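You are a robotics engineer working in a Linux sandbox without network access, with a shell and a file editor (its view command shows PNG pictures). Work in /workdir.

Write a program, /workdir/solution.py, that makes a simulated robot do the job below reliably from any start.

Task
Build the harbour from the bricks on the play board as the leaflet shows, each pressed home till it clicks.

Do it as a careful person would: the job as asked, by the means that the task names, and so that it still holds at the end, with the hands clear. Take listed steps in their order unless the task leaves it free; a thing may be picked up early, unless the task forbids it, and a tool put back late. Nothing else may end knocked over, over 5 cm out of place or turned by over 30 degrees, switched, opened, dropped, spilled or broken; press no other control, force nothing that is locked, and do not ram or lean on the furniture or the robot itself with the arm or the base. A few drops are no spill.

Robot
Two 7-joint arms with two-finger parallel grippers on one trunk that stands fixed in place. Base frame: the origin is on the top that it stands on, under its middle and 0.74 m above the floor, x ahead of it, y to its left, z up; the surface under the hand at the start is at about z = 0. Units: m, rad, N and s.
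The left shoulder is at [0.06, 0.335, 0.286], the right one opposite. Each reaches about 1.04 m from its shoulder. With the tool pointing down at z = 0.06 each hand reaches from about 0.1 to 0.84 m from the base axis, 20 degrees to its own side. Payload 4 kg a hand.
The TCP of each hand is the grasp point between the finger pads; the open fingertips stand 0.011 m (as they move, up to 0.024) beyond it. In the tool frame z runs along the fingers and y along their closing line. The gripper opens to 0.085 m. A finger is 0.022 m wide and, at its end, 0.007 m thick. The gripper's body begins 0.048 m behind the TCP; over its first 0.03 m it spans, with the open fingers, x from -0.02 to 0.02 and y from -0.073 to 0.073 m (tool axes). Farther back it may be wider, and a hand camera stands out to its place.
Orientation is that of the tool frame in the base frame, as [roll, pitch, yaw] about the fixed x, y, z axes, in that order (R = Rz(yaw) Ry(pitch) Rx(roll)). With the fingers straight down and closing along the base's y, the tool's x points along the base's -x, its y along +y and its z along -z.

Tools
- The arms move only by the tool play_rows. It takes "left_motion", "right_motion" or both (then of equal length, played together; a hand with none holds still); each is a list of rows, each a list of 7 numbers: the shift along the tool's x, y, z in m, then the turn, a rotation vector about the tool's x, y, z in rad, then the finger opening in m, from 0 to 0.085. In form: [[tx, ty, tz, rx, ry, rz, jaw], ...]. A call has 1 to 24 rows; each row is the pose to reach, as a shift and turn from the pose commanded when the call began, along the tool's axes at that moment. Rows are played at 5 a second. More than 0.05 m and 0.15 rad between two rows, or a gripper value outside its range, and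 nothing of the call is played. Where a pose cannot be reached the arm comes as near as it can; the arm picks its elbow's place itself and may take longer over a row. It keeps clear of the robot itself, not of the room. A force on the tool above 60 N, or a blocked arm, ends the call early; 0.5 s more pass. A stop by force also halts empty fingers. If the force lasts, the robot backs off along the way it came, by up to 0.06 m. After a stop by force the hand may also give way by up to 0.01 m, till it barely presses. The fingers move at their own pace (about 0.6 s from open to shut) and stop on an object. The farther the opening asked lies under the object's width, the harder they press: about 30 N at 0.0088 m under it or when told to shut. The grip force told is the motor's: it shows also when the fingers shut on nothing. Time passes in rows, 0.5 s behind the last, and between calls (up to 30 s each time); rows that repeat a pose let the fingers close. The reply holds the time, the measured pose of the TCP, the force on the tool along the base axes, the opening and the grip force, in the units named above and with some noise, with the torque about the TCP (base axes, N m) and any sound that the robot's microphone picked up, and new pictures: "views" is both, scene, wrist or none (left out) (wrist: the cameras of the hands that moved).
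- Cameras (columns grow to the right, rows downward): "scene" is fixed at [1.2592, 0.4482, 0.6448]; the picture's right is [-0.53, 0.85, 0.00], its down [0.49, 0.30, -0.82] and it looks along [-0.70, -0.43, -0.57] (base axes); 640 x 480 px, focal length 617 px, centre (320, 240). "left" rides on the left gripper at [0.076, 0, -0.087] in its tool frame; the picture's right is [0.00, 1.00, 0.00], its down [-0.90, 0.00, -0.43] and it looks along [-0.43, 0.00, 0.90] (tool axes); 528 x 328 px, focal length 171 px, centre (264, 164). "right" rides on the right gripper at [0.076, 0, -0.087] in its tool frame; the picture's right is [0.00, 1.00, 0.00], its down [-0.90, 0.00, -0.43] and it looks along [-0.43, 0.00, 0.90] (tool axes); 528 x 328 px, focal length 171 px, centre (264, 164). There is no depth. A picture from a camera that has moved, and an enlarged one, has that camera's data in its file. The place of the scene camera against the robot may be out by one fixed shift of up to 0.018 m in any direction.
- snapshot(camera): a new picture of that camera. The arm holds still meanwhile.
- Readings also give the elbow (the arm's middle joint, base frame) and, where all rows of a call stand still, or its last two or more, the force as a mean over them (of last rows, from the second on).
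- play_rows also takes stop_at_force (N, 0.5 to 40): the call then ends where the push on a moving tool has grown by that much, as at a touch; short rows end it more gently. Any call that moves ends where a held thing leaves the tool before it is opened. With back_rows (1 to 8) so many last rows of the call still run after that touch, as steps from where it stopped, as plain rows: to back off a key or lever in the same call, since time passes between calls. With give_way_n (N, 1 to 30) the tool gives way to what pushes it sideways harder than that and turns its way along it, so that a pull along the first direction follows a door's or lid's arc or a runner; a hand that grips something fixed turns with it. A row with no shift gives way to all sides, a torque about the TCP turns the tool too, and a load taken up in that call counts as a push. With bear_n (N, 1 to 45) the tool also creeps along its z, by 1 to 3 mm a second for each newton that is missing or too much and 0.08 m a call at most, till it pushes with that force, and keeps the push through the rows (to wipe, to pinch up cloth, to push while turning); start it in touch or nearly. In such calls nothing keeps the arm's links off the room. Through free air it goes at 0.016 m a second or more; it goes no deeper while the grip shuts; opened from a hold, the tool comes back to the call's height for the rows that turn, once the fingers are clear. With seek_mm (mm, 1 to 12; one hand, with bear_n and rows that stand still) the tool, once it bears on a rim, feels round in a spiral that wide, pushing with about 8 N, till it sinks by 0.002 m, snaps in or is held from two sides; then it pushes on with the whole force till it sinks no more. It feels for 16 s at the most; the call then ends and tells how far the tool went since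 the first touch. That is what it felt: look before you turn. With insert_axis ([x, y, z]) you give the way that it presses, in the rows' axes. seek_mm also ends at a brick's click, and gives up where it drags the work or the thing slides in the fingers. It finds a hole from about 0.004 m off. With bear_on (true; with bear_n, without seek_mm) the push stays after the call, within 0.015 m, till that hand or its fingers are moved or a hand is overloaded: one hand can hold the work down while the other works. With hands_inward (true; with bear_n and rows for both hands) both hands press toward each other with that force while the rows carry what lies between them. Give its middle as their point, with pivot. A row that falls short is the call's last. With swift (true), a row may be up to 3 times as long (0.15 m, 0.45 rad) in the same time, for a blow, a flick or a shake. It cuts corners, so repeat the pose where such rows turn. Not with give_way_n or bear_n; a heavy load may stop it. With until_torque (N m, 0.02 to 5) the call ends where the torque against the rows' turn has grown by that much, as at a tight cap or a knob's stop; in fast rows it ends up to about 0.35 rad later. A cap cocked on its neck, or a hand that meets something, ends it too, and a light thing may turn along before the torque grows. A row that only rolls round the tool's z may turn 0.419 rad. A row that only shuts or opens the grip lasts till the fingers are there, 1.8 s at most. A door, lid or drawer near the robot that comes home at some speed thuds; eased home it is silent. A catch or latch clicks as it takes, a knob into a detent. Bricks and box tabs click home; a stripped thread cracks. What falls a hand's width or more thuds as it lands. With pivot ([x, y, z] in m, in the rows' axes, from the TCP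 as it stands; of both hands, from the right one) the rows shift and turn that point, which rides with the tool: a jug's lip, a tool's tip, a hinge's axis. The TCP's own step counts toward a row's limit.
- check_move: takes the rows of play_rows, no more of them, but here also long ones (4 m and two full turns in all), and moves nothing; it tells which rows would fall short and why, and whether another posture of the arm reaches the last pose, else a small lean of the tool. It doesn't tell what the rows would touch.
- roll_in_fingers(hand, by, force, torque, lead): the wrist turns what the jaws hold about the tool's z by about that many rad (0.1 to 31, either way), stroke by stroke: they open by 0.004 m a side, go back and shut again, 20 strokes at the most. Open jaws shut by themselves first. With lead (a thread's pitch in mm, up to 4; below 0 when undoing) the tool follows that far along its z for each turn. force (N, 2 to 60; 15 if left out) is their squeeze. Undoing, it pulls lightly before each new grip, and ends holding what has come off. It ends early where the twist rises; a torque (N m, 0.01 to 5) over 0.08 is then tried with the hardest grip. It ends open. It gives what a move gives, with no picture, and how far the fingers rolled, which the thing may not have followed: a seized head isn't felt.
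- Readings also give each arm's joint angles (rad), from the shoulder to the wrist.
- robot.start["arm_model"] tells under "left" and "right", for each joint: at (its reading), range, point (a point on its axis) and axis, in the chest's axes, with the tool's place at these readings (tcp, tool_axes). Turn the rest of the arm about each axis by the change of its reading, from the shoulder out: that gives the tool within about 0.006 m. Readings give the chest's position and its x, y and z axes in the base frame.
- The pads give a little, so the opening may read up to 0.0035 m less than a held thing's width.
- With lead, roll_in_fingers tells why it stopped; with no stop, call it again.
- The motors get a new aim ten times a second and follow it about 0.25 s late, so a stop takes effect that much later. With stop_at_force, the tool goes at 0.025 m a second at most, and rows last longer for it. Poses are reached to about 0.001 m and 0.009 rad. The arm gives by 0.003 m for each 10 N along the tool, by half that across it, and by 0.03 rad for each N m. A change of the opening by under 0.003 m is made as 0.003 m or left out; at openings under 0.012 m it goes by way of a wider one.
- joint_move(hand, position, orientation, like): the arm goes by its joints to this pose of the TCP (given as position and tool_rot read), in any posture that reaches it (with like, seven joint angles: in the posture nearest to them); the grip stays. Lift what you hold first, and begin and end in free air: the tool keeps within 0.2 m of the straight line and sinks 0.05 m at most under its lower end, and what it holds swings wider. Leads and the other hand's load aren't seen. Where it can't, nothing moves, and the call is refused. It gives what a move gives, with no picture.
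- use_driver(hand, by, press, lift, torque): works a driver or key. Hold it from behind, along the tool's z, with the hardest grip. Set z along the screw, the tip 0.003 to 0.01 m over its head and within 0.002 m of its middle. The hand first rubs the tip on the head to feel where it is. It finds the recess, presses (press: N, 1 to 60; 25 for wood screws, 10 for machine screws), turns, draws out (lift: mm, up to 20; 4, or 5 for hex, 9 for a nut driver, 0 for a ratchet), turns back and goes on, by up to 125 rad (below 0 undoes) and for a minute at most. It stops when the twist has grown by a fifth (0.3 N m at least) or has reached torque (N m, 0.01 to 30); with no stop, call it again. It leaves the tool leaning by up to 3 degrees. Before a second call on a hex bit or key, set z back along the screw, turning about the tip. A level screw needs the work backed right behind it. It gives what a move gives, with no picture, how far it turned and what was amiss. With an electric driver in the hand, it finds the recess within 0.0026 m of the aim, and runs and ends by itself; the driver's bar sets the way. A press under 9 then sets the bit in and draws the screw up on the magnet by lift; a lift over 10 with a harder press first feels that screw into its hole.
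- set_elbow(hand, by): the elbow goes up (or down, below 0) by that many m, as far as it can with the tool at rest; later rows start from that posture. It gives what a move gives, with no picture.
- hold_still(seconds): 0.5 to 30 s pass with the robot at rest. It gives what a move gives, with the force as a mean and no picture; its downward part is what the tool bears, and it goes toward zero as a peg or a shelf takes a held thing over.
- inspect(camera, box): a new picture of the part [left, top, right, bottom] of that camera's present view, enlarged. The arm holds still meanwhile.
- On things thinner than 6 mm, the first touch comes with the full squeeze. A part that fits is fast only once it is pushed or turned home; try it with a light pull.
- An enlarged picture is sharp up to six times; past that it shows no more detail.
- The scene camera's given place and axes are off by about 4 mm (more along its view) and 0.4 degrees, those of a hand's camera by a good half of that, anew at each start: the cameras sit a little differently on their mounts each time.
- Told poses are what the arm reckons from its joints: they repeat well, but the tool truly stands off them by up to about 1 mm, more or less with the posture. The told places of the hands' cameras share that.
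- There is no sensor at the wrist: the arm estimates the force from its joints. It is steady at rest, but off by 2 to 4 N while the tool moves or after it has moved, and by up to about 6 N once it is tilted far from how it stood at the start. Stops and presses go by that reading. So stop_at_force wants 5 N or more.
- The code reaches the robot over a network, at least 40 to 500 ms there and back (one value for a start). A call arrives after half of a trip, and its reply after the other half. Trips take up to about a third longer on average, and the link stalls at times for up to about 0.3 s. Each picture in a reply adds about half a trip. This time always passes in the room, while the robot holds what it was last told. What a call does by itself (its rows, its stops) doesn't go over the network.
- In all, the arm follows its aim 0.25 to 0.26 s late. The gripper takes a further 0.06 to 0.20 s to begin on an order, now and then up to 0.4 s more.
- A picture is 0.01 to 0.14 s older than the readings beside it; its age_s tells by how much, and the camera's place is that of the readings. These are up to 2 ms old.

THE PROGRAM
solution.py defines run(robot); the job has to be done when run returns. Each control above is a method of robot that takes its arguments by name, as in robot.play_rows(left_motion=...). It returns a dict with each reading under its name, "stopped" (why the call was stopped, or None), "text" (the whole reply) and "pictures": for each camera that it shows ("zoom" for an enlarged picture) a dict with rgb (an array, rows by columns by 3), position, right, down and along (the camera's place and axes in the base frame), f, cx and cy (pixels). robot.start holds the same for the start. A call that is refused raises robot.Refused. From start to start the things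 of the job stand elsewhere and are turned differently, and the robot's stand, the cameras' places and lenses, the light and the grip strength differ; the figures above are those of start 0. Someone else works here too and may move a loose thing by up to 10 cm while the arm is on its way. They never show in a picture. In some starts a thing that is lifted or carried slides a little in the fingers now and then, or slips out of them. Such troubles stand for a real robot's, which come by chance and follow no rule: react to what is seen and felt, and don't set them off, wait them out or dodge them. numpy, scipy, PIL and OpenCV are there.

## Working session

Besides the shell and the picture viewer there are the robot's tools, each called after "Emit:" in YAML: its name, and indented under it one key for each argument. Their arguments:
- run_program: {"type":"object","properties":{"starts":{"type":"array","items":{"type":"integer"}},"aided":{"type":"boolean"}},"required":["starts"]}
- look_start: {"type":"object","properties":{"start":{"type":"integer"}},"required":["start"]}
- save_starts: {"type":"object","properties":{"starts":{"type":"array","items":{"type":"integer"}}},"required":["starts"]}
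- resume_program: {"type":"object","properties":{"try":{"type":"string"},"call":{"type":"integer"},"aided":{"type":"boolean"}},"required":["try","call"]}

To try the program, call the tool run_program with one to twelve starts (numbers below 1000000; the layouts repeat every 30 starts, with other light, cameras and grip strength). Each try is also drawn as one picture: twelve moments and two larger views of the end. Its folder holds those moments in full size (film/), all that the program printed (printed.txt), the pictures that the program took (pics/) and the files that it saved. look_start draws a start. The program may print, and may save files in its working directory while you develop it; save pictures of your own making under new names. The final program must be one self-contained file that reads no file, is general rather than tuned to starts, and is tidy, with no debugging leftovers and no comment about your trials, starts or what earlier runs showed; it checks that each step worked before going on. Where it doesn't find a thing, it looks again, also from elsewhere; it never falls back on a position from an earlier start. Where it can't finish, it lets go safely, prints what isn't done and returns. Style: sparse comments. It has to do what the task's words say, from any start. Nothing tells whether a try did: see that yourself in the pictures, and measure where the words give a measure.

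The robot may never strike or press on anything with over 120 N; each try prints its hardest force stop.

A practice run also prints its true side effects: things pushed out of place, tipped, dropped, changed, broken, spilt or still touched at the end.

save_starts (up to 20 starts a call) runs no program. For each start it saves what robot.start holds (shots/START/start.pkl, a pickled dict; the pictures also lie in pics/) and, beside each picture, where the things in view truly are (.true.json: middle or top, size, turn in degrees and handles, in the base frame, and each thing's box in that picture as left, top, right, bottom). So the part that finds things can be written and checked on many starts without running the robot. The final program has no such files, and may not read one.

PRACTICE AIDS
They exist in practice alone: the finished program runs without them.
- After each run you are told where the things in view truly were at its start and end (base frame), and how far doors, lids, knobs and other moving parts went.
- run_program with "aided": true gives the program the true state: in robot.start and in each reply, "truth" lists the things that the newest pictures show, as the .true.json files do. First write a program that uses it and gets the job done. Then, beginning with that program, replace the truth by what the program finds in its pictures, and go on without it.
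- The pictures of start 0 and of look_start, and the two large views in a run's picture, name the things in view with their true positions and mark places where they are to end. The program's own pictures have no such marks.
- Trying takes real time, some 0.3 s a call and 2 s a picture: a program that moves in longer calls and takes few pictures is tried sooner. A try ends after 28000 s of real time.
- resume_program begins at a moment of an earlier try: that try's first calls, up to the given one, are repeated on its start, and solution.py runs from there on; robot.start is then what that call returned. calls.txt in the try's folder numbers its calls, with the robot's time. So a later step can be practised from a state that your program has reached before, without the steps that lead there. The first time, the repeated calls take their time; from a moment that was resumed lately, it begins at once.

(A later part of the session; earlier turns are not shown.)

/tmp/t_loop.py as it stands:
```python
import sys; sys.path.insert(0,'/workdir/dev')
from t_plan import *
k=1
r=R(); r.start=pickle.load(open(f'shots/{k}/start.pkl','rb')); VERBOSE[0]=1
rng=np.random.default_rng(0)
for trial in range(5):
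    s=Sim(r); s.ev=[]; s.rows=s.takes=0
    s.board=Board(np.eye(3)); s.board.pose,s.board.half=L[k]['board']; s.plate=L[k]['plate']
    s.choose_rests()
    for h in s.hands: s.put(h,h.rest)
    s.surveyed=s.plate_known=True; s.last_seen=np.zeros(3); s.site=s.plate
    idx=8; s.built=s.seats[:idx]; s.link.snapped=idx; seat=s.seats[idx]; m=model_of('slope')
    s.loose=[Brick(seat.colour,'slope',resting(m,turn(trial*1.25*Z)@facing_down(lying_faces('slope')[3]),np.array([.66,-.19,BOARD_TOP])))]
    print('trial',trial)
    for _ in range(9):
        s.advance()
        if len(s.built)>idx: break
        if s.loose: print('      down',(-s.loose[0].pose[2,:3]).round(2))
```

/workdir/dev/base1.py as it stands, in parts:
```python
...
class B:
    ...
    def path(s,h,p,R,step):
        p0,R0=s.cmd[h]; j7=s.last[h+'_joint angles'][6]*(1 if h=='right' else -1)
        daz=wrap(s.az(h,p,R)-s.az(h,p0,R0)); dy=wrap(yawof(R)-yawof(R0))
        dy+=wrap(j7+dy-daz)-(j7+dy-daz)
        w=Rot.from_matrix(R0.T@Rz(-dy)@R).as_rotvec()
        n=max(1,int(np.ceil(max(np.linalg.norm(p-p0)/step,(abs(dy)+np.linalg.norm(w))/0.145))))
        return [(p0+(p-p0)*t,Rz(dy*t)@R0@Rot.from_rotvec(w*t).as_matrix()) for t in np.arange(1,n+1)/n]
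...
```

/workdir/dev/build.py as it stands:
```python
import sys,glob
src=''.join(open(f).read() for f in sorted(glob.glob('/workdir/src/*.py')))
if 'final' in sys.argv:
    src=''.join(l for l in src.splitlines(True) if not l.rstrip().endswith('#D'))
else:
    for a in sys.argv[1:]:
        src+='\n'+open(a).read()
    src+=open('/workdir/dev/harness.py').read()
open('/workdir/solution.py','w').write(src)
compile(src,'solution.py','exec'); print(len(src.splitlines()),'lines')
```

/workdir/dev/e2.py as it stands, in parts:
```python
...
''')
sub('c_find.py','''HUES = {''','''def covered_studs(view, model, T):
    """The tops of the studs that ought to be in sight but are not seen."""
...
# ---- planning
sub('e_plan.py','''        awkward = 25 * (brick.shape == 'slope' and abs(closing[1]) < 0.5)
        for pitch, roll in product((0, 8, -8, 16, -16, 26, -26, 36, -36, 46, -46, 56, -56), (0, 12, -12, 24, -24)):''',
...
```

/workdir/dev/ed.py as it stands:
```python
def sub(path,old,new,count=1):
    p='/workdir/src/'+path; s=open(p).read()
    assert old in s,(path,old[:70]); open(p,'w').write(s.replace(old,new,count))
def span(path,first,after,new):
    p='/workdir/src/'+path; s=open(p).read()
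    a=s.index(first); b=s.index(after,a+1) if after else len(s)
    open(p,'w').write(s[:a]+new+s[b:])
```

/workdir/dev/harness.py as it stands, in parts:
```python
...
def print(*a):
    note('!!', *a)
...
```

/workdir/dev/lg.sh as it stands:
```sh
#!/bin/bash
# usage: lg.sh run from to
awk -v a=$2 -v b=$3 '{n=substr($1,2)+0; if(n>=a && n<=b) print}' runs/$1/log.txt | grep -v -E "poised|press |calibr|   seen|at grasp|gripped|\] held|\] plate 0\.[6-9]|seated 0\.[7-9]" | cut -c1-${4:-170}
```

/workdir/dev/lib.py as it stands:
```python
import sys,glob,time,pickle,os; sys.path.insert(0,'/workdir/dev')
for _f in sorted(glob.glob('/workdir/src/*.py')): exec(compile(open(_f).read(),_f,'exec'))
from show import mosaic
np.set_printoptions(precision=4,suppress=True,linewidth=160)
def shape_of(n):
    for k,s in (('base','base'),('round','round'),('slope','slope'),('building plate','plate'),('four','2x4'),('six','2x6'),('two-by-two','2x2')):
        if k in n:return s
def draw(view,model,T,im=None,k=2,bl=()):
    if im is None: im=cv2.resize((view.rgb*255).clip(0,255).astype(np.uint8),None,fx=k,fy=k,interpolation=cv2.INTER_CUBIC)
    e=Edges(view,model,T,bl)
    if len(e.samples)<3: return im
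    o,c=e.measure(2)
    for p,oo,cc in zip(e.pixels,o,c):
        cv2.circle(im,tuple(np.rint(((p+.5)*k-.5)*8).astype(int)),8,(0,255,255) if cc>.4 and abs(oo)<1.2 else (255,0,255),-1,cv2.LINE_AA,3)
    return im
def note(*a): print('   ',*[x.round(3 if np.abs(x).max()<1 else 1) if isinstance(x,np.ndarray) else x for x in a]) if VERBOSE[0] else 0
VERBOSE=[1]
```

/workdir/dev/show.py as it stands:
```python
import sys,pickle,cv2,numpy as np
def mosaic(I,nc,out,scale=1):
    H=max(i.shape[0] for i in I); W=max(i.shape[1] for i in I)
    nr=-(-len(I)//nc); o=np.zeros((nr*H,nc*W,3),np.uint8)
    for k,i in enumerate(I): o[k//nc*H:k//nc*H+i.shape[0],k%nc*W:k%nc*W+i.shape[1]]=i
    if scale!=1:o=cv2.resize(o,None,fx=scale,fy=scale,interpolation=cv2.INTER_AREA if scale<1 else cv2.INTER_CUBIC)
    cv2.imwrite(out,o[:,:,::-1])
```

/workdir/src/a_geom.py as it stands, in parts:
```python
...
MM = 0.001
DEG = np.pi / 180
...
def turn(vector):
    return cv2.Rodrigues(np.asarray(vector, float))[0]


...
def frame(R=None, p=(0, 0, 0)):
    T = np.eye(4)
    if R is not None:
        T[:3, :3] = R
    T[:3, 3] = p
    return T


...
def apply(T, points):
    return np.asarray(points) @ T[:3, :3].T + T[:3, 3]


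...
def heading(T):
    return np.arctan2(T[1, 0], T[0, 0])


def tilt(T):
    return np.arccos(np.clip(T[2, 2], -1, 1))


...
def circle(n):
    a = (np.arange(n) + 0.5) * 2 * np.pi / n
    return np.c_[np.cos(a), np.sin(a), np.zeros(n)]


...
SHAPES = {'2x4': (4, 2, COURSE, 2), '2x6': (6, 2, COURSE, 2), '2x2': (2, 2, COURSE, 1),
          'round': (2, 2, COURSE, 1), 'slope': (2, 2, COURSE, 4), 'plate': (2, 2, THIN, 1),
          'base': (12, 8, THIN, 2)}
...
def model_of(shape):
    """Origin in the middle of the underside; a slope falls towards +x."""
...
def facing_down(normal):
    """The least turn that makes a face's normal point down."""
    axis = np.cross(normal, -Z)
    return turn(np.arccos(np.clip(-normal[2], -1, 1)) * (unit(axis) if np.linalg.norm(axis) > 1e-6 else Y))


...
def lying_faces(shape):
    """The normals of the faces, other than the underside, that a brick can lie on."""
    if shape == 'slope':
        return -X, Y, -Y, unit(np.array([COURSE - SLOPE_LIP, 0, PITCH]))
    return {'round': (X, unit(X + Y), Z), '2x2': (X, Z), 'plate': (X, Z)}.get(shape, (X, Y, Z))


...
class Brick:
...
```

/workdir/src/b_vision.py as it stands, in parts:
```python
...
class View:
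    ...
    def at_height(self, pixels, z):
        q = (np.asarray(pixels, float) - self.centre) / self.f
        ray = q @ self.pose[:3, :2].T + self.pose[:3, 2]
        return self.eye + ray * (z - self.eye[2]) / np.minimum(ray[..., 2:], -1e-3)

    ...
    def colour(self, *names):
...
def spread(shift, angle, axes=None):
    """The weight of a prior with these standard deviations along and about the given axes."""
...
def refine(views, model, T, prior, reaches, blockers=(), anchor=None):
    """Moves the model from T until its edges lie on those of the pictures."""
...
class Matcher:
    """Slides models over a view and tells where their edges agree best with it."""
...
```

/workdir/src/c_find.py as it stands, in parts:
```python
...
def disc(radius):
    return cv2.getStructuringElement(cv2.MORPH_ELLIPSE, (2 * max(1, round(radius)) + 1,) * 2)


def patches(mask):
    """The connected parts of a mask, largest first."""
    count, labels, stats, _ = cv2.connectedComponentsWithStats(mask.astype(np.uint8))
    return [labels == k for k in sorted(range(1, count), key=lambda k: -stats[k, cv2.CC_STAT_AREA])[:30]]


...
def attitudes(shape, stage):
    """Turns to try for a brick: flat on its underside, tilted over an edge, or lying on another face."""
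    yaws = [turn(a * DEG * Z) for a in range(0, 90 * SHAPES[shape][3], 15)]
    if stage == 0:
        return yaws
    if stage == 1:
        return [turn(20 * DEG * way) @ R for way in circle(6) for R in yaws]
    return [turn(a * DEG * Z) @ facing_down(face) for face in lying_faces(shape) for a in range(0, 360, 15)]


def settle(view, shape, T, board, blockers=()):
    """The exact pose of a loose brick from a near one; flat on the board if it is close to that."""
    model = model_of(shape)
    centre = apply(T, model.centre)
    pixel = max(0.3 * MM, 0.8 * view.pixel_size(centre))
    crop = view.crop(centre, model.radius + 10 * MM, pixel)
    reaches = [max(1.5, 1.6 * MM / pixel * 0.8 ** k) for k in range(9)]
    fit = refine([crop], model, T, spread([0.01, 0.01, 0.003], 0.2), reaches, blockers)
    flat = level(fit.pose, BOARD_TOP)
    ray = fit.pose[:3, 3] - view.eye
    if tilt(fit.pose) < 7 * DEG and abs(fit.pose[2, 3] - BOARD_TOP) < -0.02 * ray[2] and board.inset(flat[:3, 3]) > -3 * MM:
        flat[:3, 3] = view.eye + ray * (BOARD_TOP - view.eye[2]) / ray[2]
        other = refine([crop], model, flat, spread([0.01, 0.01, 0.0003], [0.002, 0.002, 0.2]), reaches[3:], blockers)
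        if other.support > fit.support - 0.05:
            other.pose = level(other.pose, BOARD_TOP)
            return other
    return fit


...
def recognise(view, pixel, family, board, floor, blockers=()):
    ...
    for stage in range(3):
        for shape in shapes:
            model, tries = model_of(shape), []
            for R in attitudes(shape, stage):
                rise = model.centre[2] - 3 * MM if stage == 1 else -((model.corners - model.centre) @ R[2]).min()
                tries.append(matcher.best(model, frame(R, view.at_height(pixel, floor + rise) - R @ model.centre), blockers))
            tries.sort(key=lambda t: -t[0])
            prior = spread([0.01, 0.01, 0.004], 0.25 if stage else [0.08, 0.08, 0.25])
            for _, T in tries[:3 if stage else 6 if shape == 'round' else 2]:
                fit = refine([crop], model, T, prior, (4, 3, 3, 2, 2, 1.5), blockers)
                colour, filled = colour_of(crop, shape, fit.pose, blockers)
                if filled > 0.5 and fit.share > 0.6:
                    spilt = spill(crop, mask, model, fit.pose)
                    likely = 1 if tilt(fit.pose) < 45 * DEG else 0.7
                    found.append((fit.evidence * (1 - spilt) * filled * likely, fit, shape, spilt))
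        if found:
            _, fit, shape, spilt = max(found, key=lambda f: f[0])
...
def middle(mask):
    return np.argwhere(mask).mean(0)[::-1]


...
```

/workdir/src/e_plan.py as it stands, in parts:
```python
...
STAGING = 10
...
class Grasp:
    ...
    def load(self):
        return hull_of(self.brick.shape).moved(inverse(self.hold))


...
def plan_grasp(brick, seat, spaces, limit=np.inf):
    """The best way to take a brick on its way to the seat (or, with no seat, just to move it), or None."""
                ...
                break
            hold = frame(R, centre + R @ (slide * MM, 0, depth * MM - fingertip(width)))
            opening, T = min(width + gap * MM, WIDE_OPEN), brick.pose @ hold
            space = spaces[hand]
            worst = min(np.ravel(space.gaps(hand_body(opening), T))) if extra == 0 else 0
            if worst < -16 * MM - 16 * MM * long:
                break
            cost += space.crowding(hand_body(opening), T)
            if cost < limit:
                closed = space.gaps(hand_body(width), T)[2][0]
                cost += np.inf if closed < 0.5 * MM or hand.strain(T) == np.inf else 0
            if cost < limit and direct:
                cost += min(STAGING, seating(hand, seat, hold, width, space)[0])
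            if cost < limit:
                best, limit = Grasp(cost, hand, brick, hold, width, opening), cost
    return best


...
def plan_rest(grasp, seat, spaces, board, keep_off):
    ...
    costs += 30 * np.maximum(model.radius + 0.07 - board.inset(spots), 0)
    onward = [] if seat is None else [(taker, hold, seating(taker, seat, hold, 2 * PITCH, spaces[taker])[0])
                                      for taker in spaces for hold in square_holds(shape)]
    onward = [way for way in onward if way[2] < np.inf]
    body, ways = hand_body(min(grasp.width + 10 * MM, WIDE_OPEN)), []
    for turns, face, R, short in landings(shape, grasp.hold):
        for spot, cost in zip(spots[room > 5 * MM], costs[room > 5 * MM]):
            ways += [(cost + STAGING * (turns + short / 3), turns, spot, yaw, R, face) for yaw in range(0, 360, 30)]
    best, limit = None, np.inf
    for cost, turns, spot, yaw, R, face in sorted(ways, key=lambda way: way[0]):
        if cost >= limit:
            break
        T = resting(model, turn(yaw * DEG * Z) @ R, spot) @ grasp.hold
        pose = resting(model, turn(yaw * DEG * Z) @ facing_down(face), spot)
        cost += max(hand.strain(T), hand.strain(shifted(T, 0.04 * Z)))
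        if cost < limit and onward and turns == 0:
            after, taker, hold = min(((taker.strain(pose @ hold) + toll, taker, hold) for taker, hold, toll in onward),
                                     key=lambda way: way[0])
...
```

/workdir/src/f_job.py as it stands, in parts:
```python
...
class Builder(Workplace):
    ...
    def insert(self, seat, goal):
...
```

```bash
cd /workdir/dev && export OMP_NUM_THREADS=1; cat > e3.py <<'E'
from ed import *
sub('e_plan.py','''    best, limit = None, np.inf
    for cost, turns, spot, yaw, R, face in sorted(ways, key=lambda way: way[0]):''','''    best, limit, later = None, np.inf, {}
    for cost, turns, spot, yaw, R, face in sorted(ways, key=lambda way: way[0]):''')
sub('e_plan.py','''        if cost < limit:
            best, limit = (T, pose), cost
    return best''','''        if cost < limit and onward and turns:
            if (yaw, *face) not in later:
                again = plan_grasp(Brick(grasp.brick.colour, shape, pose), seat, spaces, STAGING * (turns + 1.5))
                later[(yaw, *face)] = max(0, again.cost - STAGING * (turns + 0.5)) if again else STAGING
            cost += later[(yaw, *face)]
        if cost < limit:
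            best, limit = (T, pose), cost
    return best''')
E
python3 e3.py; cd ..; time python3 /tmp/t_loop.py | cut -c1-150; sed "s#/workdir/src/#/workdir/dev/src_before_drop/#" dev/lib.py > /tmp/lib.py; cp dev/t_find.py /tmp/t_find_old.py; timeout 400 python3 /tmp/t_find_old.py | cut -c1-170
```

```text
trial 0
    plan right green slope [ 0.66  -0.19   0.018] cost 40.0 lean 0 hold 143 [-11.7   0.   -6. ]
      down [ 0.6 -0.   0.8]
    plan right green slope [ 0.606 -0.196  0.018] cost 14.8 lean 46 hold 97 [-20.9   0.    2.4]
      down [-0. -0. -1.]
    plan right green slope [ 0.626 -0.195  0.019] cost 1.2 lean 0 hold 0 [ 0.   0.  29.1]
trial 1
    plan right green slope [ 0.66  -0.19   0.018] cost 40.0 lean 0 hold 143 [-11.7   0.   -6. ]
      down [ 0.6 -0.   0.8]
    plan right green slope [ 0.606 -0.196  0.018] cost 14.8 lean 46 hold 97 [-20.9   0.    2.4]
      down [-0. -0. -1.]
    plan right green slope [ 0.626 -0.195  0.019] cost 1.2 lean 0 hold 0 [ 0.   0.  29.1]
trial 2
    plan right green slope [ 0.66  -0.19   0.018] cost 40.0 lean 0 hold 143 [-11.7   0.   -6. ]
      down [ 0.6 -0.   0.8]
    plan right green slope [ 0.606 -0.196  0.018] cost 14.8 lean 46 hold 97 [-20.9   0.    2.4]
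      down [-0. -0. -1.]
    plan right green slope [ 0.586 -0.196  0.019] cost 1.4 lean 0 hold 0 [ 0.   0.  29.1]
trial 3
    plan right green slope [ 0.66  -0.19   0.018] cost 14.8 lean 46 hold 97 [-20.9   0.    2.4]
      down [-0. -0. -1.]
    plan right green slope [ 0.626 -0.195  0.019] cost 1.2 lean 0 hold 0 [ 0.   0.  29.1]
trial 4
    plan right green slope [ 0.66  -0.19   0.018] cost 14.8 lean 46 hold 97 [-20.9   0.    2.4]
      down [-0. -0. -1.]
    plan right green slope [ 0.626 -0.195  0.019] cost 1.2 lean 0 hold 0 [ 0.   0.  29.1]
007_start0/ 8s missing {('red', '2x4'): 1} extra {} minsup 0.68 err [ 0.7 -0.4 -0.6] [0.3 0.6 1. ]  rest 1 rest 0
007_start27 8s missing {} extra {} minsup 0.64 err [ 0.3 -0.9 -0.3] [0.7 1.2 0.5]  
   OFF green two-by-two sloped brick green slope [-1.8  0.7  6. ] yaw 111 tilt 89/90 s 0.71 rest 2 rest 0
007_start5/ 29s missing {('green', 'slope'): 1, ('black', 'round'): 1} extra {} minsup 0.62 err [-0.6  0.2 -0.3] [0.3 0.3 0.2]  rest 13 rest 4
008_start1/ 7s missing {('grey', '2x4'): 1, ('orange', '2x6'): 1} extra {} minsup 0.68 err [-0.5 -1.  -0. ] [0.6 1.  1.5]  rest 2 rest 1
008_start11 6s missing {('red', '2x4'): 1, ('green', 'slope'): 1, ('orange', '2x6'): 1} extra {} minsup 0.69 err [ 0.  -0.7 -0.5] [0.3 0.7 0.8]  rest 2 rest 1
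008_start12 7s missing {} extra {} minsup 0.66 err [ 1.   0.3 -0.3] [1.4 0.4 1.1]  rest 0 rest 0
008_start16 8s missing {('orange', '2x6'): 1} extra {} minsup 0.76 err [-1.1  1.5 -0.5] [0.4 0.5 0.6]  rest 2 rest 0
008_start2/ 8s missing {} extra {} minsup 0.69 err [-0.   1.6 -0.2] [1.4 0.8 0.2]  rest 1 rest 0
008_start20 5s missing {('grey', '2x4'): 2, ('orange', '2x6'): 1, ('black', 'round'): 1} extra {} minsup 0.79 err [ 1.9 -1.2 -0. ] [0.6 1.  1.3]  rest 2 rest 2
008_start24 8s missing {('white', 'round'): 1, ('orange', '2x6'): 1} extra {} minsup 0.70 err [ 1.2 -0.5 -0.3] [1.1 0.8 0.2]  
   OFF grey two-by-four brick grey 2x4 [ 3.9  1.8 -3.7] yaw 0 tilt 6/0 s 0.81 rest 1 rest 2
008_start26 7s missing {} extra {} minsup 0.66 err [ 0.1 -0.6 -1. ] [0.9 0.5 1.2]  rest 0 rest 0
008_start3/ 11s missing {('grey', '2x4'): 1} extra {} minsup 0.60 err [-0.2 -1.4 -0.6] [0.6 0.5 0.9]  
   OFF red two-by-four brick red 2x4 [-1.6 -6.  -4.2] yaw -1 tilt 175/14 s 0.68 
   OFF white round brick white round [-1.  -1.6  0.2] yaw -7 tilt 27/27 s 0.60 rest 1 rest 6
008_start4/ 7s missing {('grey', '2x4'): 1} extra {} minsup 0.51 err [ 1.3 -0.7 -0.6] [0.6 1.  0.6]  
   OFF green two-by-two sloped brick green slope [-14.2  -3.    1.1] yaw 179 tilt 21/20 s 0.51 rest 2 rest 1
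008_start6/ 10s missing {} extra {} minsup 0.62 err [-1.4  1.5 -0.4] [0.4 0.7 0.3]  rest 3 rest 1
008_start8/ 11s missing {('orange', '2x6'): 1} extra {} minsup 0.63 err [ 0.4 -0.2  0.1] [0.3 0.5 1.2]  rest 1 rest 3
real	0m4.132s
user	0m4.042s
sys	0m0.076s
```

```bash
cd /workdir && export OMP_NUM_THREADS=1; cat > /tmp/t_red.py <<'E'
import sys; sys.path.insert(0,'/workdir/dev')
import lib,t_find
from lib import *
orig=lib.recognise; I=[]
def rec(view,pixel,family,board,floor,blockers=()):
    b=orig(view,pixel,family,board,floor,blockers)
    if 'red' in family and b is not None and b.support<.7:
        print('REC',b,b.centre,tilt(b.pose)/DEG,b.support,floor)
        crop = view.crop(view.at_height(pixel, floor + 11 * MM), 68 * MM, 0.8 * MM)
        I.append(draw(crop,b.model,b.pose,k=3)); I.append(cv2.resize(np.dstack([crop.colour(*family)*200+crop.usable*50]*3),None,fx=3,fy=3))
        pickle.dump((view,pixel,family,board,floor,blockers),open('/tmp/case.pkl','wb'))
    return b
lib.recognise=rec
sys.argv.append('x');sys.argv.append('y')
t_find.one('runs/008_start3/data.pkl'); mosaic(I,2,'v/a.png')
E
python3 /tmp/t_red.py
```

```text
REC red plate [0.6305 0.3586 0.0112] 14.126583318817707 0.6213866140681868 0.009000000000000001
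```

View /workdir/v/a.png

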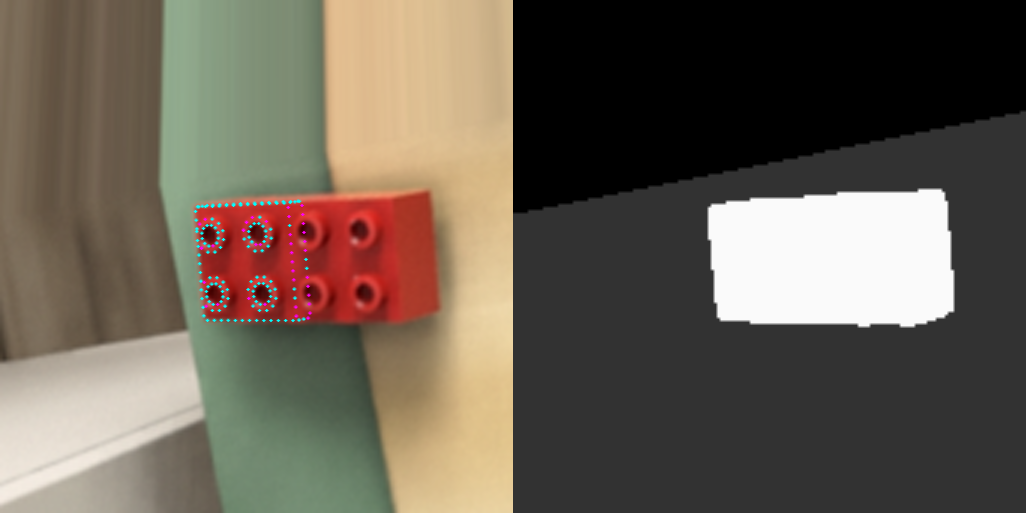

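```bash
cd /workdir && export OMP_NUM_THREADS=1; cat > /tmp/t_red2.py <<'E'
import sys; sys.path.insert(0,'/workdir/dev')
import lib
from lib import *
view,pixel,family,board,floor,blockers=pickle.load(open('/tmp/case.pkl','rb'))
m=cv2.erode(view.colour('red'),disc(2)); P=[p for p in patches(m) if p[int(pixel[1]),int(pixel[0])]][0]; pixel=middle(P)
crop = view.crop(view.at_height(pixel, floor + 11 * MM), 68 * MM, 0.8 * MM); mask=crop.colour(*family); matcher=Matcher(crop,mask,10)
model=model_of('2x4'); yaws=attitudes('2x4',0)
for name,Rs in (('flat',yaws),('old',attitudes('2x4',1)),('fine',[turn(a*DEG*w)@R for a in (13,26) for w in circle(8) for R in yaws])):
    t0=time.time()
    tries=sorted((matcher.best(model, frame(R, view.at_height(pixel, floor + (6.6 if name!='flat' else 9.6)*MM) - R @ model.centre)) for R in Rs),key=lambda t:-t[0])
    print(name,round(time.time()-t0,2))
    for s,T in tries[:5]:
        f=refine([crop],model,T,spread([.01,.01,.004],.25),(4,3,3,2,2,1.5)); g=refine([crop],model,T,spread([.01,.01,.004],.25),(6,5,4,4,3,3,2,2,1.5))
        print('  ',round(s,3),round(tilt(T)/DEG),round(heading(T)/DEG),'->',round(f.support,2),round(tilt(f.pose)/DEG),round(heading(f.pose)/DEG),apply(f.pose,model.centre).round(3),round(f.share,2),'|',round(g.support,2))
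E
python3 /tmp/t_red2.py
```

```text
flat 0.01
   0.133 0 75 -> 0.41 3 82 [0.629 0.339 0.017] 1.0 | 0.45
   0.092 0 90 -> 0.36 6 82 [0.629 0.335 0.018] 1.0 | 0.43
   -0.043 0 60 -> 0.17 7 61 [0.625 0.333 0.016] 1.0 | 0.17
   -0.048 0 105 -> 0.15 4 101 [0.62  0.334 0.017] 1.0 | 0.15
   -0.066 0 30 -> 0.14 3 32 [0.63  0.332 0.016] 0.89 | 0.16
old 0.05
   0.14 20 76 -> 0.43 6 82 [0.628 0.336 0.016] 1.0 | 0.43
   0.108 20 73 -> 0.33 18 75 [0.628 0.339 0.016] 1.0 | 0.72
   0.105 20 76 -> 0.43 6 82 [0.628 0.336 0.015] 1.0 | 0.43
   0.103 20 92 -> 0.68 15 83 [0.629 0.339 0.016] 1.0 | 0.72
   0.102 20 73 -> 0.37 18 80 [0.626 0.335 0.015] 1.0 | 0.35
fine 0.13
   0.177 26 76 -> 0.37 28 80 [0.628 0.34  0.014] 1.0 | 0.38
   0.153 13 75 -> 0.37 17 81 [0.628 0.339 0.014] 1.0 | 0.42
   0.153 13 76 -> 0.42 5 81 [0.628 0.34  0.015] 1.0 | 0.39
   0.129 13 74 -> 0.72 14 83 [0.628 0.339 0.015] 1.0 | 0.72
   0.128 13 75 -> 0.71 14 83 [0.628 0.339 0.014] 1.0 | 0.72
```

```bash
cd /workdir/dev && export OMP_NUM_THREADS=1; cat > e4.py <<'E'
from ed import *
span('c_find.py',"    yaws = [turn(a * DEG * Z) for a in range(0, 90","\n\ndef settle",'''    length, _, _, quarters = SHAPES[shape]
    yaws = [turn(a * DEG * Z) for a in np.arange(0, 360 if stage == 2 else 90 * quarters, 30 / length)]
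    if stage == 0:
        return yaws
    if stage == 1:
        return [turn(a * DEG * way) @ R for a in (13, 26) for way in circle(8) for R in yaws]
    return [R @ facing_down(face) for face in lying_faces(shape) for R in yaws]
''')
sub('c_find.py',"for _, T in tries[:3 if stage else 6 if shape == 'round' else 2]:","for _, T in tries[:6 if stage or shape == 'round' else 2]:")
E
python3 e4.py; cd ..; timeout 550 python3 dev/t_find.py | cut -c1-170
```

```text
007_start0/ 13s missing {('red', '2x4'): 1} extra {} minsup 0.67 err [ 0.7 -0.4 -0.6] [0.3 0.6 1. ]  rest 1 rest 0
007_start27 12s missing {} extra {} minsup 0.64 err [ 0.3 -0.8 -0.3] [0.7 1.2 0.5]  
   OFF green two-by-two sloped brick green slope [-1.8  0.7  6. ] yaw 111 tilt 89/90 s 0.71 rest 2 rest 0
007_start5/ 55s missing {('green', 'slope'): 1, ('black', 'round'): 1} extra {} minsup 0.62 err [-0.6  0.2 -0.3] [0.3 0.3 0.2]  rest 13 rest 4
008_start1/ 11s missing {('grey', '2x4'): 1, ('orange', '2x6'): 1} extra {} minsup 0.64 err [-0.5 -1.  -0. ] [0.6 1.  1.5]  rest 2 rest 1
008_start11 10s missing {('red', '2x4'): 1, ('green', 'slope'): 1, ('orange', '2x6'): 1} extra {} minsup 0.62 err [ 0.  -0.7 -0.5] [0.3 0.6 0.8]  rest 2 rest 1
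008_start12 12s missing {} extra {} minsup 0.67 err [ 1.   0.3 -0.3] [1.4 0.4 1.1]  rest 0 rest 0
008_start16 13s missing {('orange', '2x6'): 1} extra {} minsup 0.73 err [-1.2  1.6 -0.4] [0.4 0.4 0.4]  
   OFF grey two-by-four brick grey 2x4 [-1.4 -0.9 -3.6] yaw -0 tilt 7/0 s 0.73 rest 2 rest 0
008_start2/ 13s missing {} extra {} minsup 0.70 err [-0.   1.6 -0.2] [1.4 0.8 0.2]  rest 1 rest 0
008_start20 7s missing {('grey', '2x4'): 2, ('orange', '2x6'): 1, ('black', 'round'): 1} extra {} minsup 0.79 err [ 1.9 -1.2 -0.1] [0.6 0.9 1. ]  rest 2 rest 2
008_start24 14s missing {('white', 'round'): 1, ('orange', '2x6'): 1} extra {} minsup 0.70 err [ 1.2 -0.5 -0.3] [1.1 0.8 0.2]  
   OFF grey two-by-four brick grey 2x4 [ 3.9  1.8 -3.7] yaw 0 tilt 6/0 s 0.81 rest 1 rest 2
008_start26 11s missing {} extra {} minsup 0.66 err [ 0.1 -0.6 -1. ] [0.9 0.6 1.3]  rest 0 rest 0
008_start3/ 17s missing {('grey', '2x4'): 1} extra {} minsup 0.61 err [-0.2 -1.3 -0.8] [0.6 0.4 1.2]  
   OFF white round brick white round [-0.9 -1.7  0.4] yaw -7 tilt 27/27 s 0.61 rest 1 rest 6
008_start4/ 11s missing {('grey', '2x4'): 1} extra {} minsup 0.52 err [ 1.3 -0.8 -0.6] [0.6 1.  0.6]  
   OFF green two-by-two sloped brick green slope [-14.2  -3.1   0.7] yaw 179 tilt 21/20 s 0.52 rest 2 rest 1
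008_start6/ 17s missing {} extra {} minsup 0.62 err [-1.4  1.5 -0.4] [0.4 0.7 0.3]  rest 3 rest 1
008_start8/ 20s missing {('orange', '2x6'): 1} extra {} minsup 0.63 err [ 0.4 -0.2  0. ] [0.3 0.4 1. ]  rest 1 rest 3
```

```bash
cd /workdir && sed -i 's/^SHARE = .*/SHARE = 0.35/' dev/drop.py && python3 dev/build.py dev/drop.py && python3 -m pyflakes solution.py 2>/dev/null | head
```

```text
2291 lines
```

Emit:
run_program:
  starts: [18,19,21,22,23,25,28,29]
  aided: true

```text
start 18: the program ran to its end; ended at 878 s after 475 calls; force stops 0; side effects: none; picture: runs/015_start18/film.png
truly, at the start (base frame, m): blue base plate middle [0.605, -0.102, 0.014], turned 176.0 degrees; grey two-by-four brick middle [0.576, 0.254, 0.021], turned 24.0 degrees; grey two-by-four brick middle [0.536, -0.357, 0.021], turned 94.0 degrees; grey two-by-four brick middle [0.517, 0.35, 0.018], turned -104.0 degrees; red two-by-four brick middle [0.468, 0.261, 0.021], turned 122.0 degrees; yellow two-by-four brick middle [0.461, -0.232, 0.021], turned -75.0 degrees; white round brick middle [0.619, 0.102, 0.021], turned 76.0 degrees; red two-by-four brick middle [0.484, -0.381, 0.021], turned 92.0 degrees; red round brick middle [0.717, -0.302, 0.021], turned -67.0 degrees; green two-by-two sloped brick middle [0.606, -0.262, 0.021], turned 81.0 degrees; green two-by-two sloped brick middle [0.536, -0.449, 0.017], turned 85.0 degrees; black two-by-two sloped brick middle [0.542, -0.27, 0.021], turned -48.0 degrees; black two-by-two sloped brick middle [0.473, 0.189, 0.021], turned -166.0 degrees; white round brick middle [0.693, -0.217, 0.021], turned 6.0 degrees; yellow two-by-two brick middle [0.591, 0.187, 0.021], turned -146.0 degrees; red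 two-by-two building plate middle [0.612, -0.333, 0.014], turned 94.0 degrees
truly, at the end (base frame, m): blue base plate middle [0.603, -0.099, 0.014], turned 177.0 degrees; grey two-by-four brick middle [0.542, -0.048, 0.027], turned -3.0 degrees; grey two-by-four brick middle [0.605, -0.051, 0.027], turned 177.0 degrees; grey two-by-four brick middle [0.669, -0.055, 0.027], turned -3.0 degrees; red two-by-four brick middle [0.542, -0.048, 0.046], turned 177.0 degrees; yellow two-by-four brick middle [0.605, -0.051, 0.046], turned -3.0 degrees; white round brick middle [0.619, 0.102, 0.021], turned 76.0 degrees; red two-by-four brick middle [0.542, -0.048, 0.066], turned 177.0 degrees; red round brick middle [0.685, -0.056, 0.066], turned -3.0 degrees; green two-by-two sloped brick middle [0.59, -0.05, 0.066], turned 176.0 degrees; green two-by-two sloped brick middle [0.621, -0.052, 0.066], turned -3.0 degrees; black two-by-two sloped brick middle [0.584, -0.05, 0.084], turned -3.0 degrees; black two-by-two sloped brick middle [0.526, -0.047, 0.085], turned 177.0 degrees; white round brick middle [0.685, -0.056, 0.046], turned -3.0 degrees; yellow two-by-two brick middle [0.591, 0.187, 0.021], turned -146.0 degrees; red two-by-two building plate middle [0.612, -0.333, 0.014], turned 94.0 degrees
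[475 878] !! Not set: black slope, white round, yellow 2x2, red plate, orange 2x6, green r [475 878] real 1451 cpu 178

start 19: the program ran to its end; ended at 1981 s after 1068 calls; force stops 0; side effects: harbour on the floor; picture: runs/015_start19/film.png
truly, at the start (base frame, m): blue base plate middle [0.54, -0.032, 0.014], turned 104.0 degrees; grey two-by-four brick middle [0.554, 0.126, 0.021], turned 69.0 degrees; grey two-by-four brick middle [0.577, -0.352, 0.021], turned -17.0 degrees; grey two-by-four brick middle [0.508, 0.311, 0.021], turned -89.0 degrees; red two-by-four brick middle [0.569, 0.249, 0.021], turned -54.0 degrees; yellow two-by-four brick middle [0.437, -0.297, 0.021], turned 122.0 degrees; white round brick middle [0.706, 0.184, 0.021], turned 166.0 degrees; red two-by-four brick middle [0.487, -0.419, 0.021], turned 171.0 degrees; red round brick middle [0.541, -0.286, 0.021], turned 170.0 degrees; green two-by-two sloped brick middle [0.691, -0.26, 0.021], turned 132.0 degrees; green two-by-two sloped brick middle [0.638, -0.198, 0.021], turned -85.0 degrees; black two-by-two sloped brick middle [0.535, -0.212, 0.021], turned -101.0 degrees; black two-by-two sloped brick middle [0.495, 0.158, 0.021], turned 70.0 degrees; white round brick middle [0.612, -0.273, 0.021], turned 92.0 degrees; yellow two-by-two brick middle [0.612, 0.347, 0.018], turned 24.0 degrees; red two-by-two building plate middle [0.412, -0.43, 0.014], turned -38.0 degrees
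truly, at the end (base frame, m): blue base plate middle [0.538, -0.029, 0.014], turned 103.0 degrees; grey two-by-four brick middle [0.491, -0.041, 0.027], turned 103.0 degrees; grey two-by-four brick middle [0.476, 0.022, 0.027], turned -76.0 degrees; grey two-by-four brick middle [0.506, -0.103, 0.027], turned -76.0 degrees; red two-by-four brick middle [0.506, -0.103, 0.046], turned -76.0 degrees; yellow two-by-four brick middle [0.491, -0.041, 0.046], turned -77.0 degrees; white round brick middle [0.706, 0.184, 0.021], turned 166.0 degrees; red two-by-four brick middle [0.506, -0.103, 0.066], turned -76.0 degrees; red round brick middle [0.473, 0.037, 0.066], turned -166.0 degrees; green two-by-two sloped brick middle [0.495, -0.056, 0.066], turned -76.0 degrees; green two-by-two sloped brick middle [0.767, 0.707, -0.724], turned -179.0 degrees; black two-by-two sloped brick middle [0.535, -0.212, 0.021], turned -101.0 degrees; black two-by-two sloped brick middle [0.495, 0.158, 0.021], turned 70.0 degrees; white round brick middle [0.473, 0.037, 0.046], turned 104.0 degrees; yellow two-by-two brick middle [0.612, 0.347, 0.018], turned 24.0 degrees; red two-by-two building plate middle [0.412, -0.43, 0.014], turned -38.0 degrees
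[1068 1981] !! Not set: green slope, black slope, black slope, white round, yellow 2x2, re [1068 1981] real 3165 cpu 839

start 21: the program ran to its end; ended at 1035 s after 708 calls; force stops 0; side effects: none; picture: runs/015_start21/film.png
truly, at the start (base frame, m): blue base plate middle [0.597, -0.029, 0.014], turned -142.0 degrees; grey two-by-four brick middle [0.706, 0.388, 0.02], turned 152.0 degrees; grey two-by-four brick middle [0.544, -0.255, 0.021], turned -177.0 degrees; grey two-by-four brick middle [0.572, 0.381, 0.021], turned -155.0 degrees; red two-by-four brick middle [0.646, 0.295, 0.021], turned 22.0 degrees; yellow two-by-four brick middle [0.504, -0.18, 0.021], turned -29.0 degrees; white round brick middle [0.609, 0.224, 0.021], turned 88.0 degrees; red two-by-four brick middle [0.434, -0.342, 0.021], turned 103.0 degrees; red round brick middle [0.7, -0.224, 0.021], turned 139.0 degrees; green two-by-two sloped brick middle [0.599, -0.402, 0.012], turned 93.0 degrees; green two-by-two sloped brick middle [0.663, -0.395, 0.017], turned 0.0 degrees; black two-by-two sloped brick middle [0.547, -0.367, 0.021], turned -138.0 degrees; black two-by-two sloped brick middle [0.548, 0.271, 0.021], turned 164.0 degrees; white round brick middle [0.596, -0.174, 0.021], turned 167.0 degrees; yellow two-by-two brick middle [0.527, 0.212, 0.021], turned -66.0 degrees; red two-by-two building plate middle [0.522, -0.311, 0.014], turned -24.0 degrees
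truly, at the end (base frame, m): blue base plate middle [0.591, -0.025, 0.014], turned -142.0 degrees; grey two-by-four brick middle [0.561, 0.013, 0.027], turned -142.0 degrees; grey two-by-four brick middle [0.511, -0.026, 0.027], turned -142.0 degrees; grey two-by-four brick middle [0.612, 0.053, 0.027], turned -142.0 degrees; red two-by-four brick middle [0.511, -0.026, 0.046], turned 38.0 degrees; yellow two-by-four brick middle [0.561, 0.013, 0.046], turned 38.0 degrees; white round brick middle [0.624, 0.062, 0.085], turned -142.0 degrees; red two-by-four brick middle [0.511, -0.026, 0.066], turned -142.0 degrees; red round brick middle [0.624, 0.062, 0.066], turned 128.0 degrees; green two-by-two sloped brick middle [0.549, 0.003, 0.066], turned -142.0 degrees; green two-by-two sloped brick middle [0.574, 0.023, 0.066], turned 38.0 degrees; black two-by-two sloped brick middle [0.498, -0.036, 0.085], turned -142.0 degrees; black two-by-two sloped brick middle [0.524, -0.017, 0.085], turned 38.0 degrees; white round brick middle [0.624, 0.062, 0.046], turned -142.0 degrees; yellow two-by-two brick middle [0.624, 0.062, 0.104], turned -142.0 degrees; red two-by-two building plate middle [0.624, 0.062, 0.117], turned 38.0 degrees
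[708 1035] !! The harbour is built. [708 1035] real 1598 cpu 74

start 22: the program ran to its end; ended at 2118 s after 1106 calls; force stops 0; side effects: none; picture: runs/015_start22/film.png
truly, at the start (base frame, m): blue base plate middle [0.63, -0.012, 0.014], turned -4.0 degrees; grey two-by-four brick middle [0.609, 0.307, 0.021], turned -91.0 degrees; grey two-by-four brick middle [0.552, -0.282, 0.021], turned -165.0 degrees; grey two-by-four brick middle [0.482, 0.228, 0.021], turned 22.0 degrees; red two-by-four brick middle [0.497, 0.4, 0.017], turned 175.0 degrees; yellow two-by-four brick middle [0.462, -0.212, 0.021], turned 32.0 degrees; white round brick middle [0.687, 0.399, 0.016], turned -72.0 degrees; red two-by-four brick middle [0.444, -0.369, 0.021], turned -57.0 degrees; red round brick middle [0.604, -0.166, 0.021], turned 15.0 degrees; green two-by-two sloped brick middle [0.646, -0.261, 0.021], turned 109.0 degrees; green two-by-two sloped brick middle [0.715, -0.167, 0.021], turned 47.0 degrees; black two-by-two sloped brick middle [0.657, -0.152, 0.021], turned 176.0 degrees; black two-by-two sloped brick middle [0.55, 0.19, 0.021], turned 156.0 degrees; white round brick middle [0.559, -0.379, 0.021], turned 126.0 degrees; yellow two-by-two brick middle [0.581, 0.398, 0.017], turned -175.0 degrees; red two-by-two building plate middle [0.547, -0.154, 0.014], turned 107.0 degrees
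truly, at the end (base frame, m): blue base plate middle [0.626, -0.011, 0.014], turned -5.0 degrees; grey two-by-four brick middle [0.622, -0.059, 0.027], turned -5.0 degrees; grey two-by-four brick middle [0.686, -0.064, 0.027], turned 175.0 degrees; grey two-by-four brick middle [0.558, -0.054, 0.027], turned -5.0 degrees; red two-by-four brick middle [0.686, -0.064, 0.066], turned 175.0 degrees; yellow two-by-four brick middle [0.622, -0.059, 0.046], turned -5.0 degrees; white round brick middle [0.542, -0.053, 0.046], turned 175.0 degrees; red two-by-four brick middle [0.686, -0.064, 0.046], turned -5.0 degrees; red round brick middle [0.542, -0.053, 0.066], turned -5.0 degrees; green two-by-two sloped brick middle [0.638, -0.06, 0.066], turned -4.0 degrees; green two-by-two sloped brick middle [0.578, -0.055, 0.063], turned 175.0 degrees; black two-by-two sloped brick middle [0.657, -0.152, 0.021], turned 176.0 degrees; black two-by-two sloped brick middle [0.55, 0.19, 0.021], turned 156.0 degrees; white round brick middle [0.632, -0.343, 0.021], turned 121.0 degrees; yellow two-by-two brick middle [0.581, 0.398, 0.017], turned -176.0 degrees; red two-by-two building plate middle [0.547, -0.154, 0.014], turned 107.0 degrees
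[1106 2118] !! Not set: green slope, black slope, black slope, white round, yellow 2x2, re [1106 2118] real 2836 cpu 502

start 23: the program ran to its end; ended at 4207 s after 2176 calls; force stops 0; side effects: none; picture: runs/015_start23/film.png
truly, at the start (base frame, m): blue base plate middle [0.639, 0.0, 0.014], turned -158.0 degrees; grey two-by-four brick middle [0.478, 0.251, 0.021], turned 151.0 degrees; grey two-by-four brick middle [0.629, -0.37, 0.021], turned -148.0 degrees; grey two-by-four brick middle [0.705, 0.399, 0.018], turned 43.0 degrees; red two-by-four brick middle [0.549, 0.308, 0.021], turned 91.0 degrees; yellow two-by-four brick middle [0.503, -0.291, 0.021], turned 12.0 degrees; white round brick middle [0.688, 0.178, 0.021], turned -115.0 degrees; red two-by-four brick middle [0.48, -0.356, 0.021], turned -17.0 degrees; red round brick middle [0.694, -0.276, 0.021], turned 164.0 degrees; green two-by-two sloped brick middle [0.703, -0.225, 0.021], turned -167.0 degrees; green two-by-two sloped brick middle [0.652, -0.161, 0.021], turned -37.0 degrees; black two-by-two sloped brick middle [0.577, -0.166, 0.021], turned -159.0 degrees; black two-by-two sloped brick middle [0.615, 0.338, 0.021], turned 119.0 degrees; white round brick middle [0.626, -0.229, 0.021], turned 176.0 degrees; yellow two-by-two brick middle [0.545, 0.228, 0.021], turned -86.0 degrees; red two-by-two building plate middle [0.612, -0.283, 0.014], turned 94.0 degrees
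truly, at the end (base frame, m): blue base plate middle [0.584, -0.006, 0.014], turned -158.0 degrees; grey two-by-four brick middle [0.601, -0.051, 0.027], turned -158.0 degrees; grey two-by-four brick middle [0.661, -0.027, 0.027], turned -158.0 degrees; grey two-by-four brick middle [0.542, -0.074, 0.027], turned 22.0 degrees; red two-by-four brick middle [0.661, -0.027, 0.046], turned 22.0 degrees; yellow two-by-four brick middle [0.601, -0.051, 0.046], turned 22.0 degrees; white round brick middle [0.527, -0.08, 0.046], turned -158.0 degrees; red two-by-four brick middle [0.661, -0.027, 0.066], turned 22.0 degrees; red round brick middle [0.527, -0.08, 0.066], turned 112.0 degrees; green two-by-two sloped brick middle [0.616, -0.045, 0.066], turned 22.0 degrees; green two-by-two sloped brick middle [0.586, -0.056, 0.066], turned -158.0 degrees; black two-by-two sloped brick middle [0.646, -0.033, 0.085], turned -158.0 degrees; black two-by-two sloped brick middle [0.676, -0.021, 0.085], turned 22.0 degrees; white round brick middle [0.527, -0.08, 0.085], turned -158.0 degrees; yellow two-by-two brick middle [0.527, -0.08, 0.104], turned 21.0 degrees; red two-by-two building plate middle [0.527, -0.08, 0.117], turned 112.0 degrees
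[2176 4206] !! The harbour is built. [2176 4206] real 5865 cpu 903

start 25: the program ran to its end; ended at 3954 s after 1997 calls; force stops 0; side effects: none; picture: runs/015_start25/film.png
truly, at the start (base frame, m): blue base plate middle [0.622, 0.003, 0.014], turned -113.0 degrees; grey two-by-four brick middle [0.706, 0.403, 0.012], turned 174.0 degrees; grey two-by-four brick middle [0.543, -0.272, 0.021], turned 89.0 degrees; grey two-by-four brick middle [0.592, 0.305, 0.021], turned -147.0 degrees; red two-by-four brick middle [0.497, 0.399, 0.017], turned 9.0 degrees; yellow two-by-four brick middle [0.442, -0.151, 0.021], turned -64.0 degrees; white round brick middle [0.589, 0.209, 0.021], turned 103.0 degrees; red two-by-four brick middle [0.484, -0.331, 0.021], turned 92.0 degrees; red round brick middle [0.6, -0.371, 0.021], turned -37.0 degrees; green two-by-two sloped brick middle [0.422, -0.387, 0.021], turned -73.0 degrees; green two-by-two sloped brick middle [0.611, -0.301, 0.021], turned 24.0 degrees; black two-by-two sloped brick middle [0.707, -0.169, 0.021], turned 178.0 degrees; black two-by-two sloped brick middle [0.609, 0.395, 0.018], turned -28.0 degrees; white round brick middle [0.66, -0.235, 0.021], turned -107.0 degrees; yellow two-by-two brick middle [0.484, 0.218, 0.021], turned -155.0 degrees; red two-by-two building plate middle [0.511, -0.172, 0.014], turned -46.0 degrees
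truly, at the end (base frame, m): blue base plate middle [0.619, 0.004, 0.014], turned -113.0 degrees; grey two-by-four brick middle [0.6, 0.082, 0.027], turned 67.0 degrees; grey two-by-four brick middle [0.575, 0.023, 0.027], turned 67.0 degrees; grey two-by-four brick middle [0.55, -0.036, 0.027], turned 67.0 degrees; red two-by-four brick middle [0.55, -0.036, 0.066], turned -113.0 degrees; yellow two-by-four brick middle [0.575, 0.023, 0.046], turned -113.0 degrees; white round brick middle [0.607, 0.097, 0.046], turned 67.0 degrees; red two-by-four brick middle [0.55, -0.036, 0.046], turned -113.0 degrees; red round brick middle [0.607, 0.097, 0.066], turned 157.0 degrees; green two-by-two sloped brick middle [0.588, -0.247, 0.021], turned 2.0 degrees; green two-by-two sloped brick middle [0.569, 0.009, 0.066], turned -113.0 degrees; black two-by-two sloped brick middle [0.707, -0.169, 0.021], turned 178.0 degrees; black two-by-two sloped brick middle [0.609, 0.395, 0.018], turned -28.0 degrees; white round brick middle [0.66, -0.235, 0.021], turned -107.0 degrees; yellow two-by-two brick middle [0.484, 0.218, 0.021], turned -155.0 degrees; red two-by-two building plate middle [0.511, -0.186, 0.014], turned -47.0 degrees
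[1997 3954] !! Not set: green slope, black slope, black slope, white round, yellow 2x2, re [1997 3954] real 5837 cpu 1590

start 28: the program ran to its end; ended at 944 s after 473 calls; force stops 0; side effects: none; picture: runs/015_start28/film.png
truly, at the start (base frame, m): blue base plate middle [0.568, -0.019, 0.014], turned -86.0 degrees; grey two-by-four brick middle [0.515, 0.364, 0.012], turned -172.0 degrees; grey two-by-four brick middle [0.603, -0.199, 0.021], turned 145.0 degrees; grey two-by-four brick middle [0.59, 0.239, 0.021], turned -1.0 degrees; red two-by-four brick middle [0.496, 0.297, 0.021], turned 18.0 degrees; yellow two-by-four brick middle [0.399, -0.25, 0.021], turned -151.0 degrees; white round brick middle [0.532, 0.159, 0.021], turned -15.0 degrees; red two-by-four brick middle [0.4, -0.171, 0.021], turned -143.0 degrees; red round brick middle [0.489, -0.338, 0.021], turned -77.0 degrees; green two-by-two sloped brick middle [0.658, -0.277, 0.021], turned 27.0 degrees; green two-by-two sloped brick middle [0.482, -0.449, 0.017], turned -141.0 degrees; black two-by-two sloped brick middle [0.513, -0.192, 0.021], turned 71.0 degrees; black two-by-two sloped brick middle [0.616, 0.344, 0.018], turned -157.0 degrees; white round brick middle [0.592, -0.267, 0.021], turned -26.0 degrees; yellow two-by-two brick middle [0.42, 0.311, 0.021], turned 27.0 degrees; red two-by-two building plate middle [0.674, -0.218, 0.013], turned -101.0 degrees
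truly, at the end (base frame, m): blue base plate middle [0.565, -0.017, 0.014], turned -87.0 degrees; grey two-by-four brick middle [0.513, 0.044, 0.027], turned 93.0 degrees; grey two-by-four brick middle [0.517, -0.019, 0.027], turned -87.0 degrees; grey two-by-four brick middle [0.52, -0.083, 0.027], turned -87.0 degrees; red two-by-four brick middle [0.52, -0.083, 0.046], turned -87.0 degrees; yellow two-by-four brick middle [0.517, -0.019, 0.046], turned -87.0 degrees; white round brick middle [0.532, 0.159, 0.021], turned -15.0 degrees; red two-by-four brick middle [0.52, -0.083, 0.066], turned -87.0 degrees; red round brick middle [0.507, 0.03, 0.054], turned -32.0 degrees; green two-by-two sloped brick middle [0.658, -0.277, 0.021], turned 27.0 degrees; green two-by-two sloped brick middle [0.482, -0.449, 0.017], turned -141.0 degrees; black two-by-two sloped brick middle [0.513, -0.192, 0.021], turned 71.0 degrees; black two-by-two sloped brick middle [0.616, 0.344, 0.018], turned -157.0 degrees; white round brick middle [0.513, 0.06, 0.046], turned 3.0 degrees; yellow two-by-two brick middle [0.42, 0.311, 0.021], turned 27.0 degrees; red two-by-two building plate middle [0.675, -0.218, 0.013], turned -101.0 degrees
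[473 944] !! Not set: red round, green slope, green slope, black slope, black slope, white [473 944] real 1496 cpu 251

start 29: the program ran to its end; ended at 853 s after 510 calls; force stops 0; side effects: none; picture: runs/015_start29/film.png
truly, at the start (base frame, m): blue base plate middle [0.461, -0.086, 0.014], turned 165.0 degrees; grey two-by-four brick middle [0.611, 0.333, 0.021], turned 176.0 degrees; grey two-by-four brick middle [0.486, -0.317, 0.021], turned 88.0 degrees; grey two-by-four brick middle [0.623, 0.262, 0.021], turned 89.0 degrees; red two-by-four brick middle [0.558, 0.227, 0.021], turned -173.0 degrees; yellow two-by-four brick middle [0.417, -0.3, 0.021], turned -19.0 degrees; white round brick middle [0.418, 0.214, 0.021], turned 41.0 degrees; red two-by-four brick middle [0.4, -0.37, 0.021], turned -150.0 degrees; red round brick middle [0.606, -0.392, 0.021], turned 78.0 degrees; green two-by-two sloped brick middle [0.439, -0.446, 0.016], turned -178.0 degrees; green two-by-two sloped brick middle [0.487, -0.427, 0.021], turned -143.0 degrees; black two-by-two sloped brick middle [0.639, -0.311, 0.021], turned -171.0 degrees; black two-by-two sloped brick middle [0.56, 0.143, 0.021], turned 61.0 degrees; white round brick middle [0.646, -0.246, 0.021], turned -169.0 degrees; yellow two-by-two brick middle [0.412, 0.301, 0.021], turned 102.0 degrees; red two-by-two building plate middle [0.568, -0.21, 0.014], turned -27.0 degrees
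truly, at the end (base frame, m): blue base plate middle [0.457, -0.083, 0.014], turned 166.0 degrees; grey two-by-four brick middle [0.507, -0.146, 0.027], turned 166.0 degrees; grey two-by-four brick middle [0.445, -0.13, 0.027], turned -14.0 degrees; grey two-by-four brick middle [0.383, -0.114, 0.027], turned 166.0 degrees; red two-by-four brick middle [0.507, -0.146, 0.046], turned 166.0 degrees; yellow two-by-four brick middle [0.445, -0.13, 0.046], turned -14.0 degrees; white round brick middle [0.418, 0.214, 0.021], turned 41.0 degrees; red two-by-four brick middle [0.507, -0.146, 0.066], turned 166.0 degrees; red round brick middle [0.41, -0.085, 0.033], turned -60.0 degrees; green two-by-two sloped brick middle [0.439, -0.446, 0.016], turned -178.0 degrees; green two-by-two sloped brick middle [0.487, -0.427, 0.021], turned -143.0 degrees; black two-by-two sloped brick middle [0.639, -0.311, 0.021], turned -171.0 degrees; black two-by-two sloped brick middle [0.56, 0.143, 0.021], turned 61.0 degrees; white round brick middle [0.368, -0.11, 0.046], turned -104.0 degrees; yellow two-by-two brick middle [0.412, 0.301, 0.021], turned 102.0 degrees; red two-by-two building plate middle [0.568, -0.21, 0.014], turned -27.0 degrees
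[510 852] !! Not set: red round, green slope, green slope, black slope, black slope, white [510 852] real 1117 cpu 59
```

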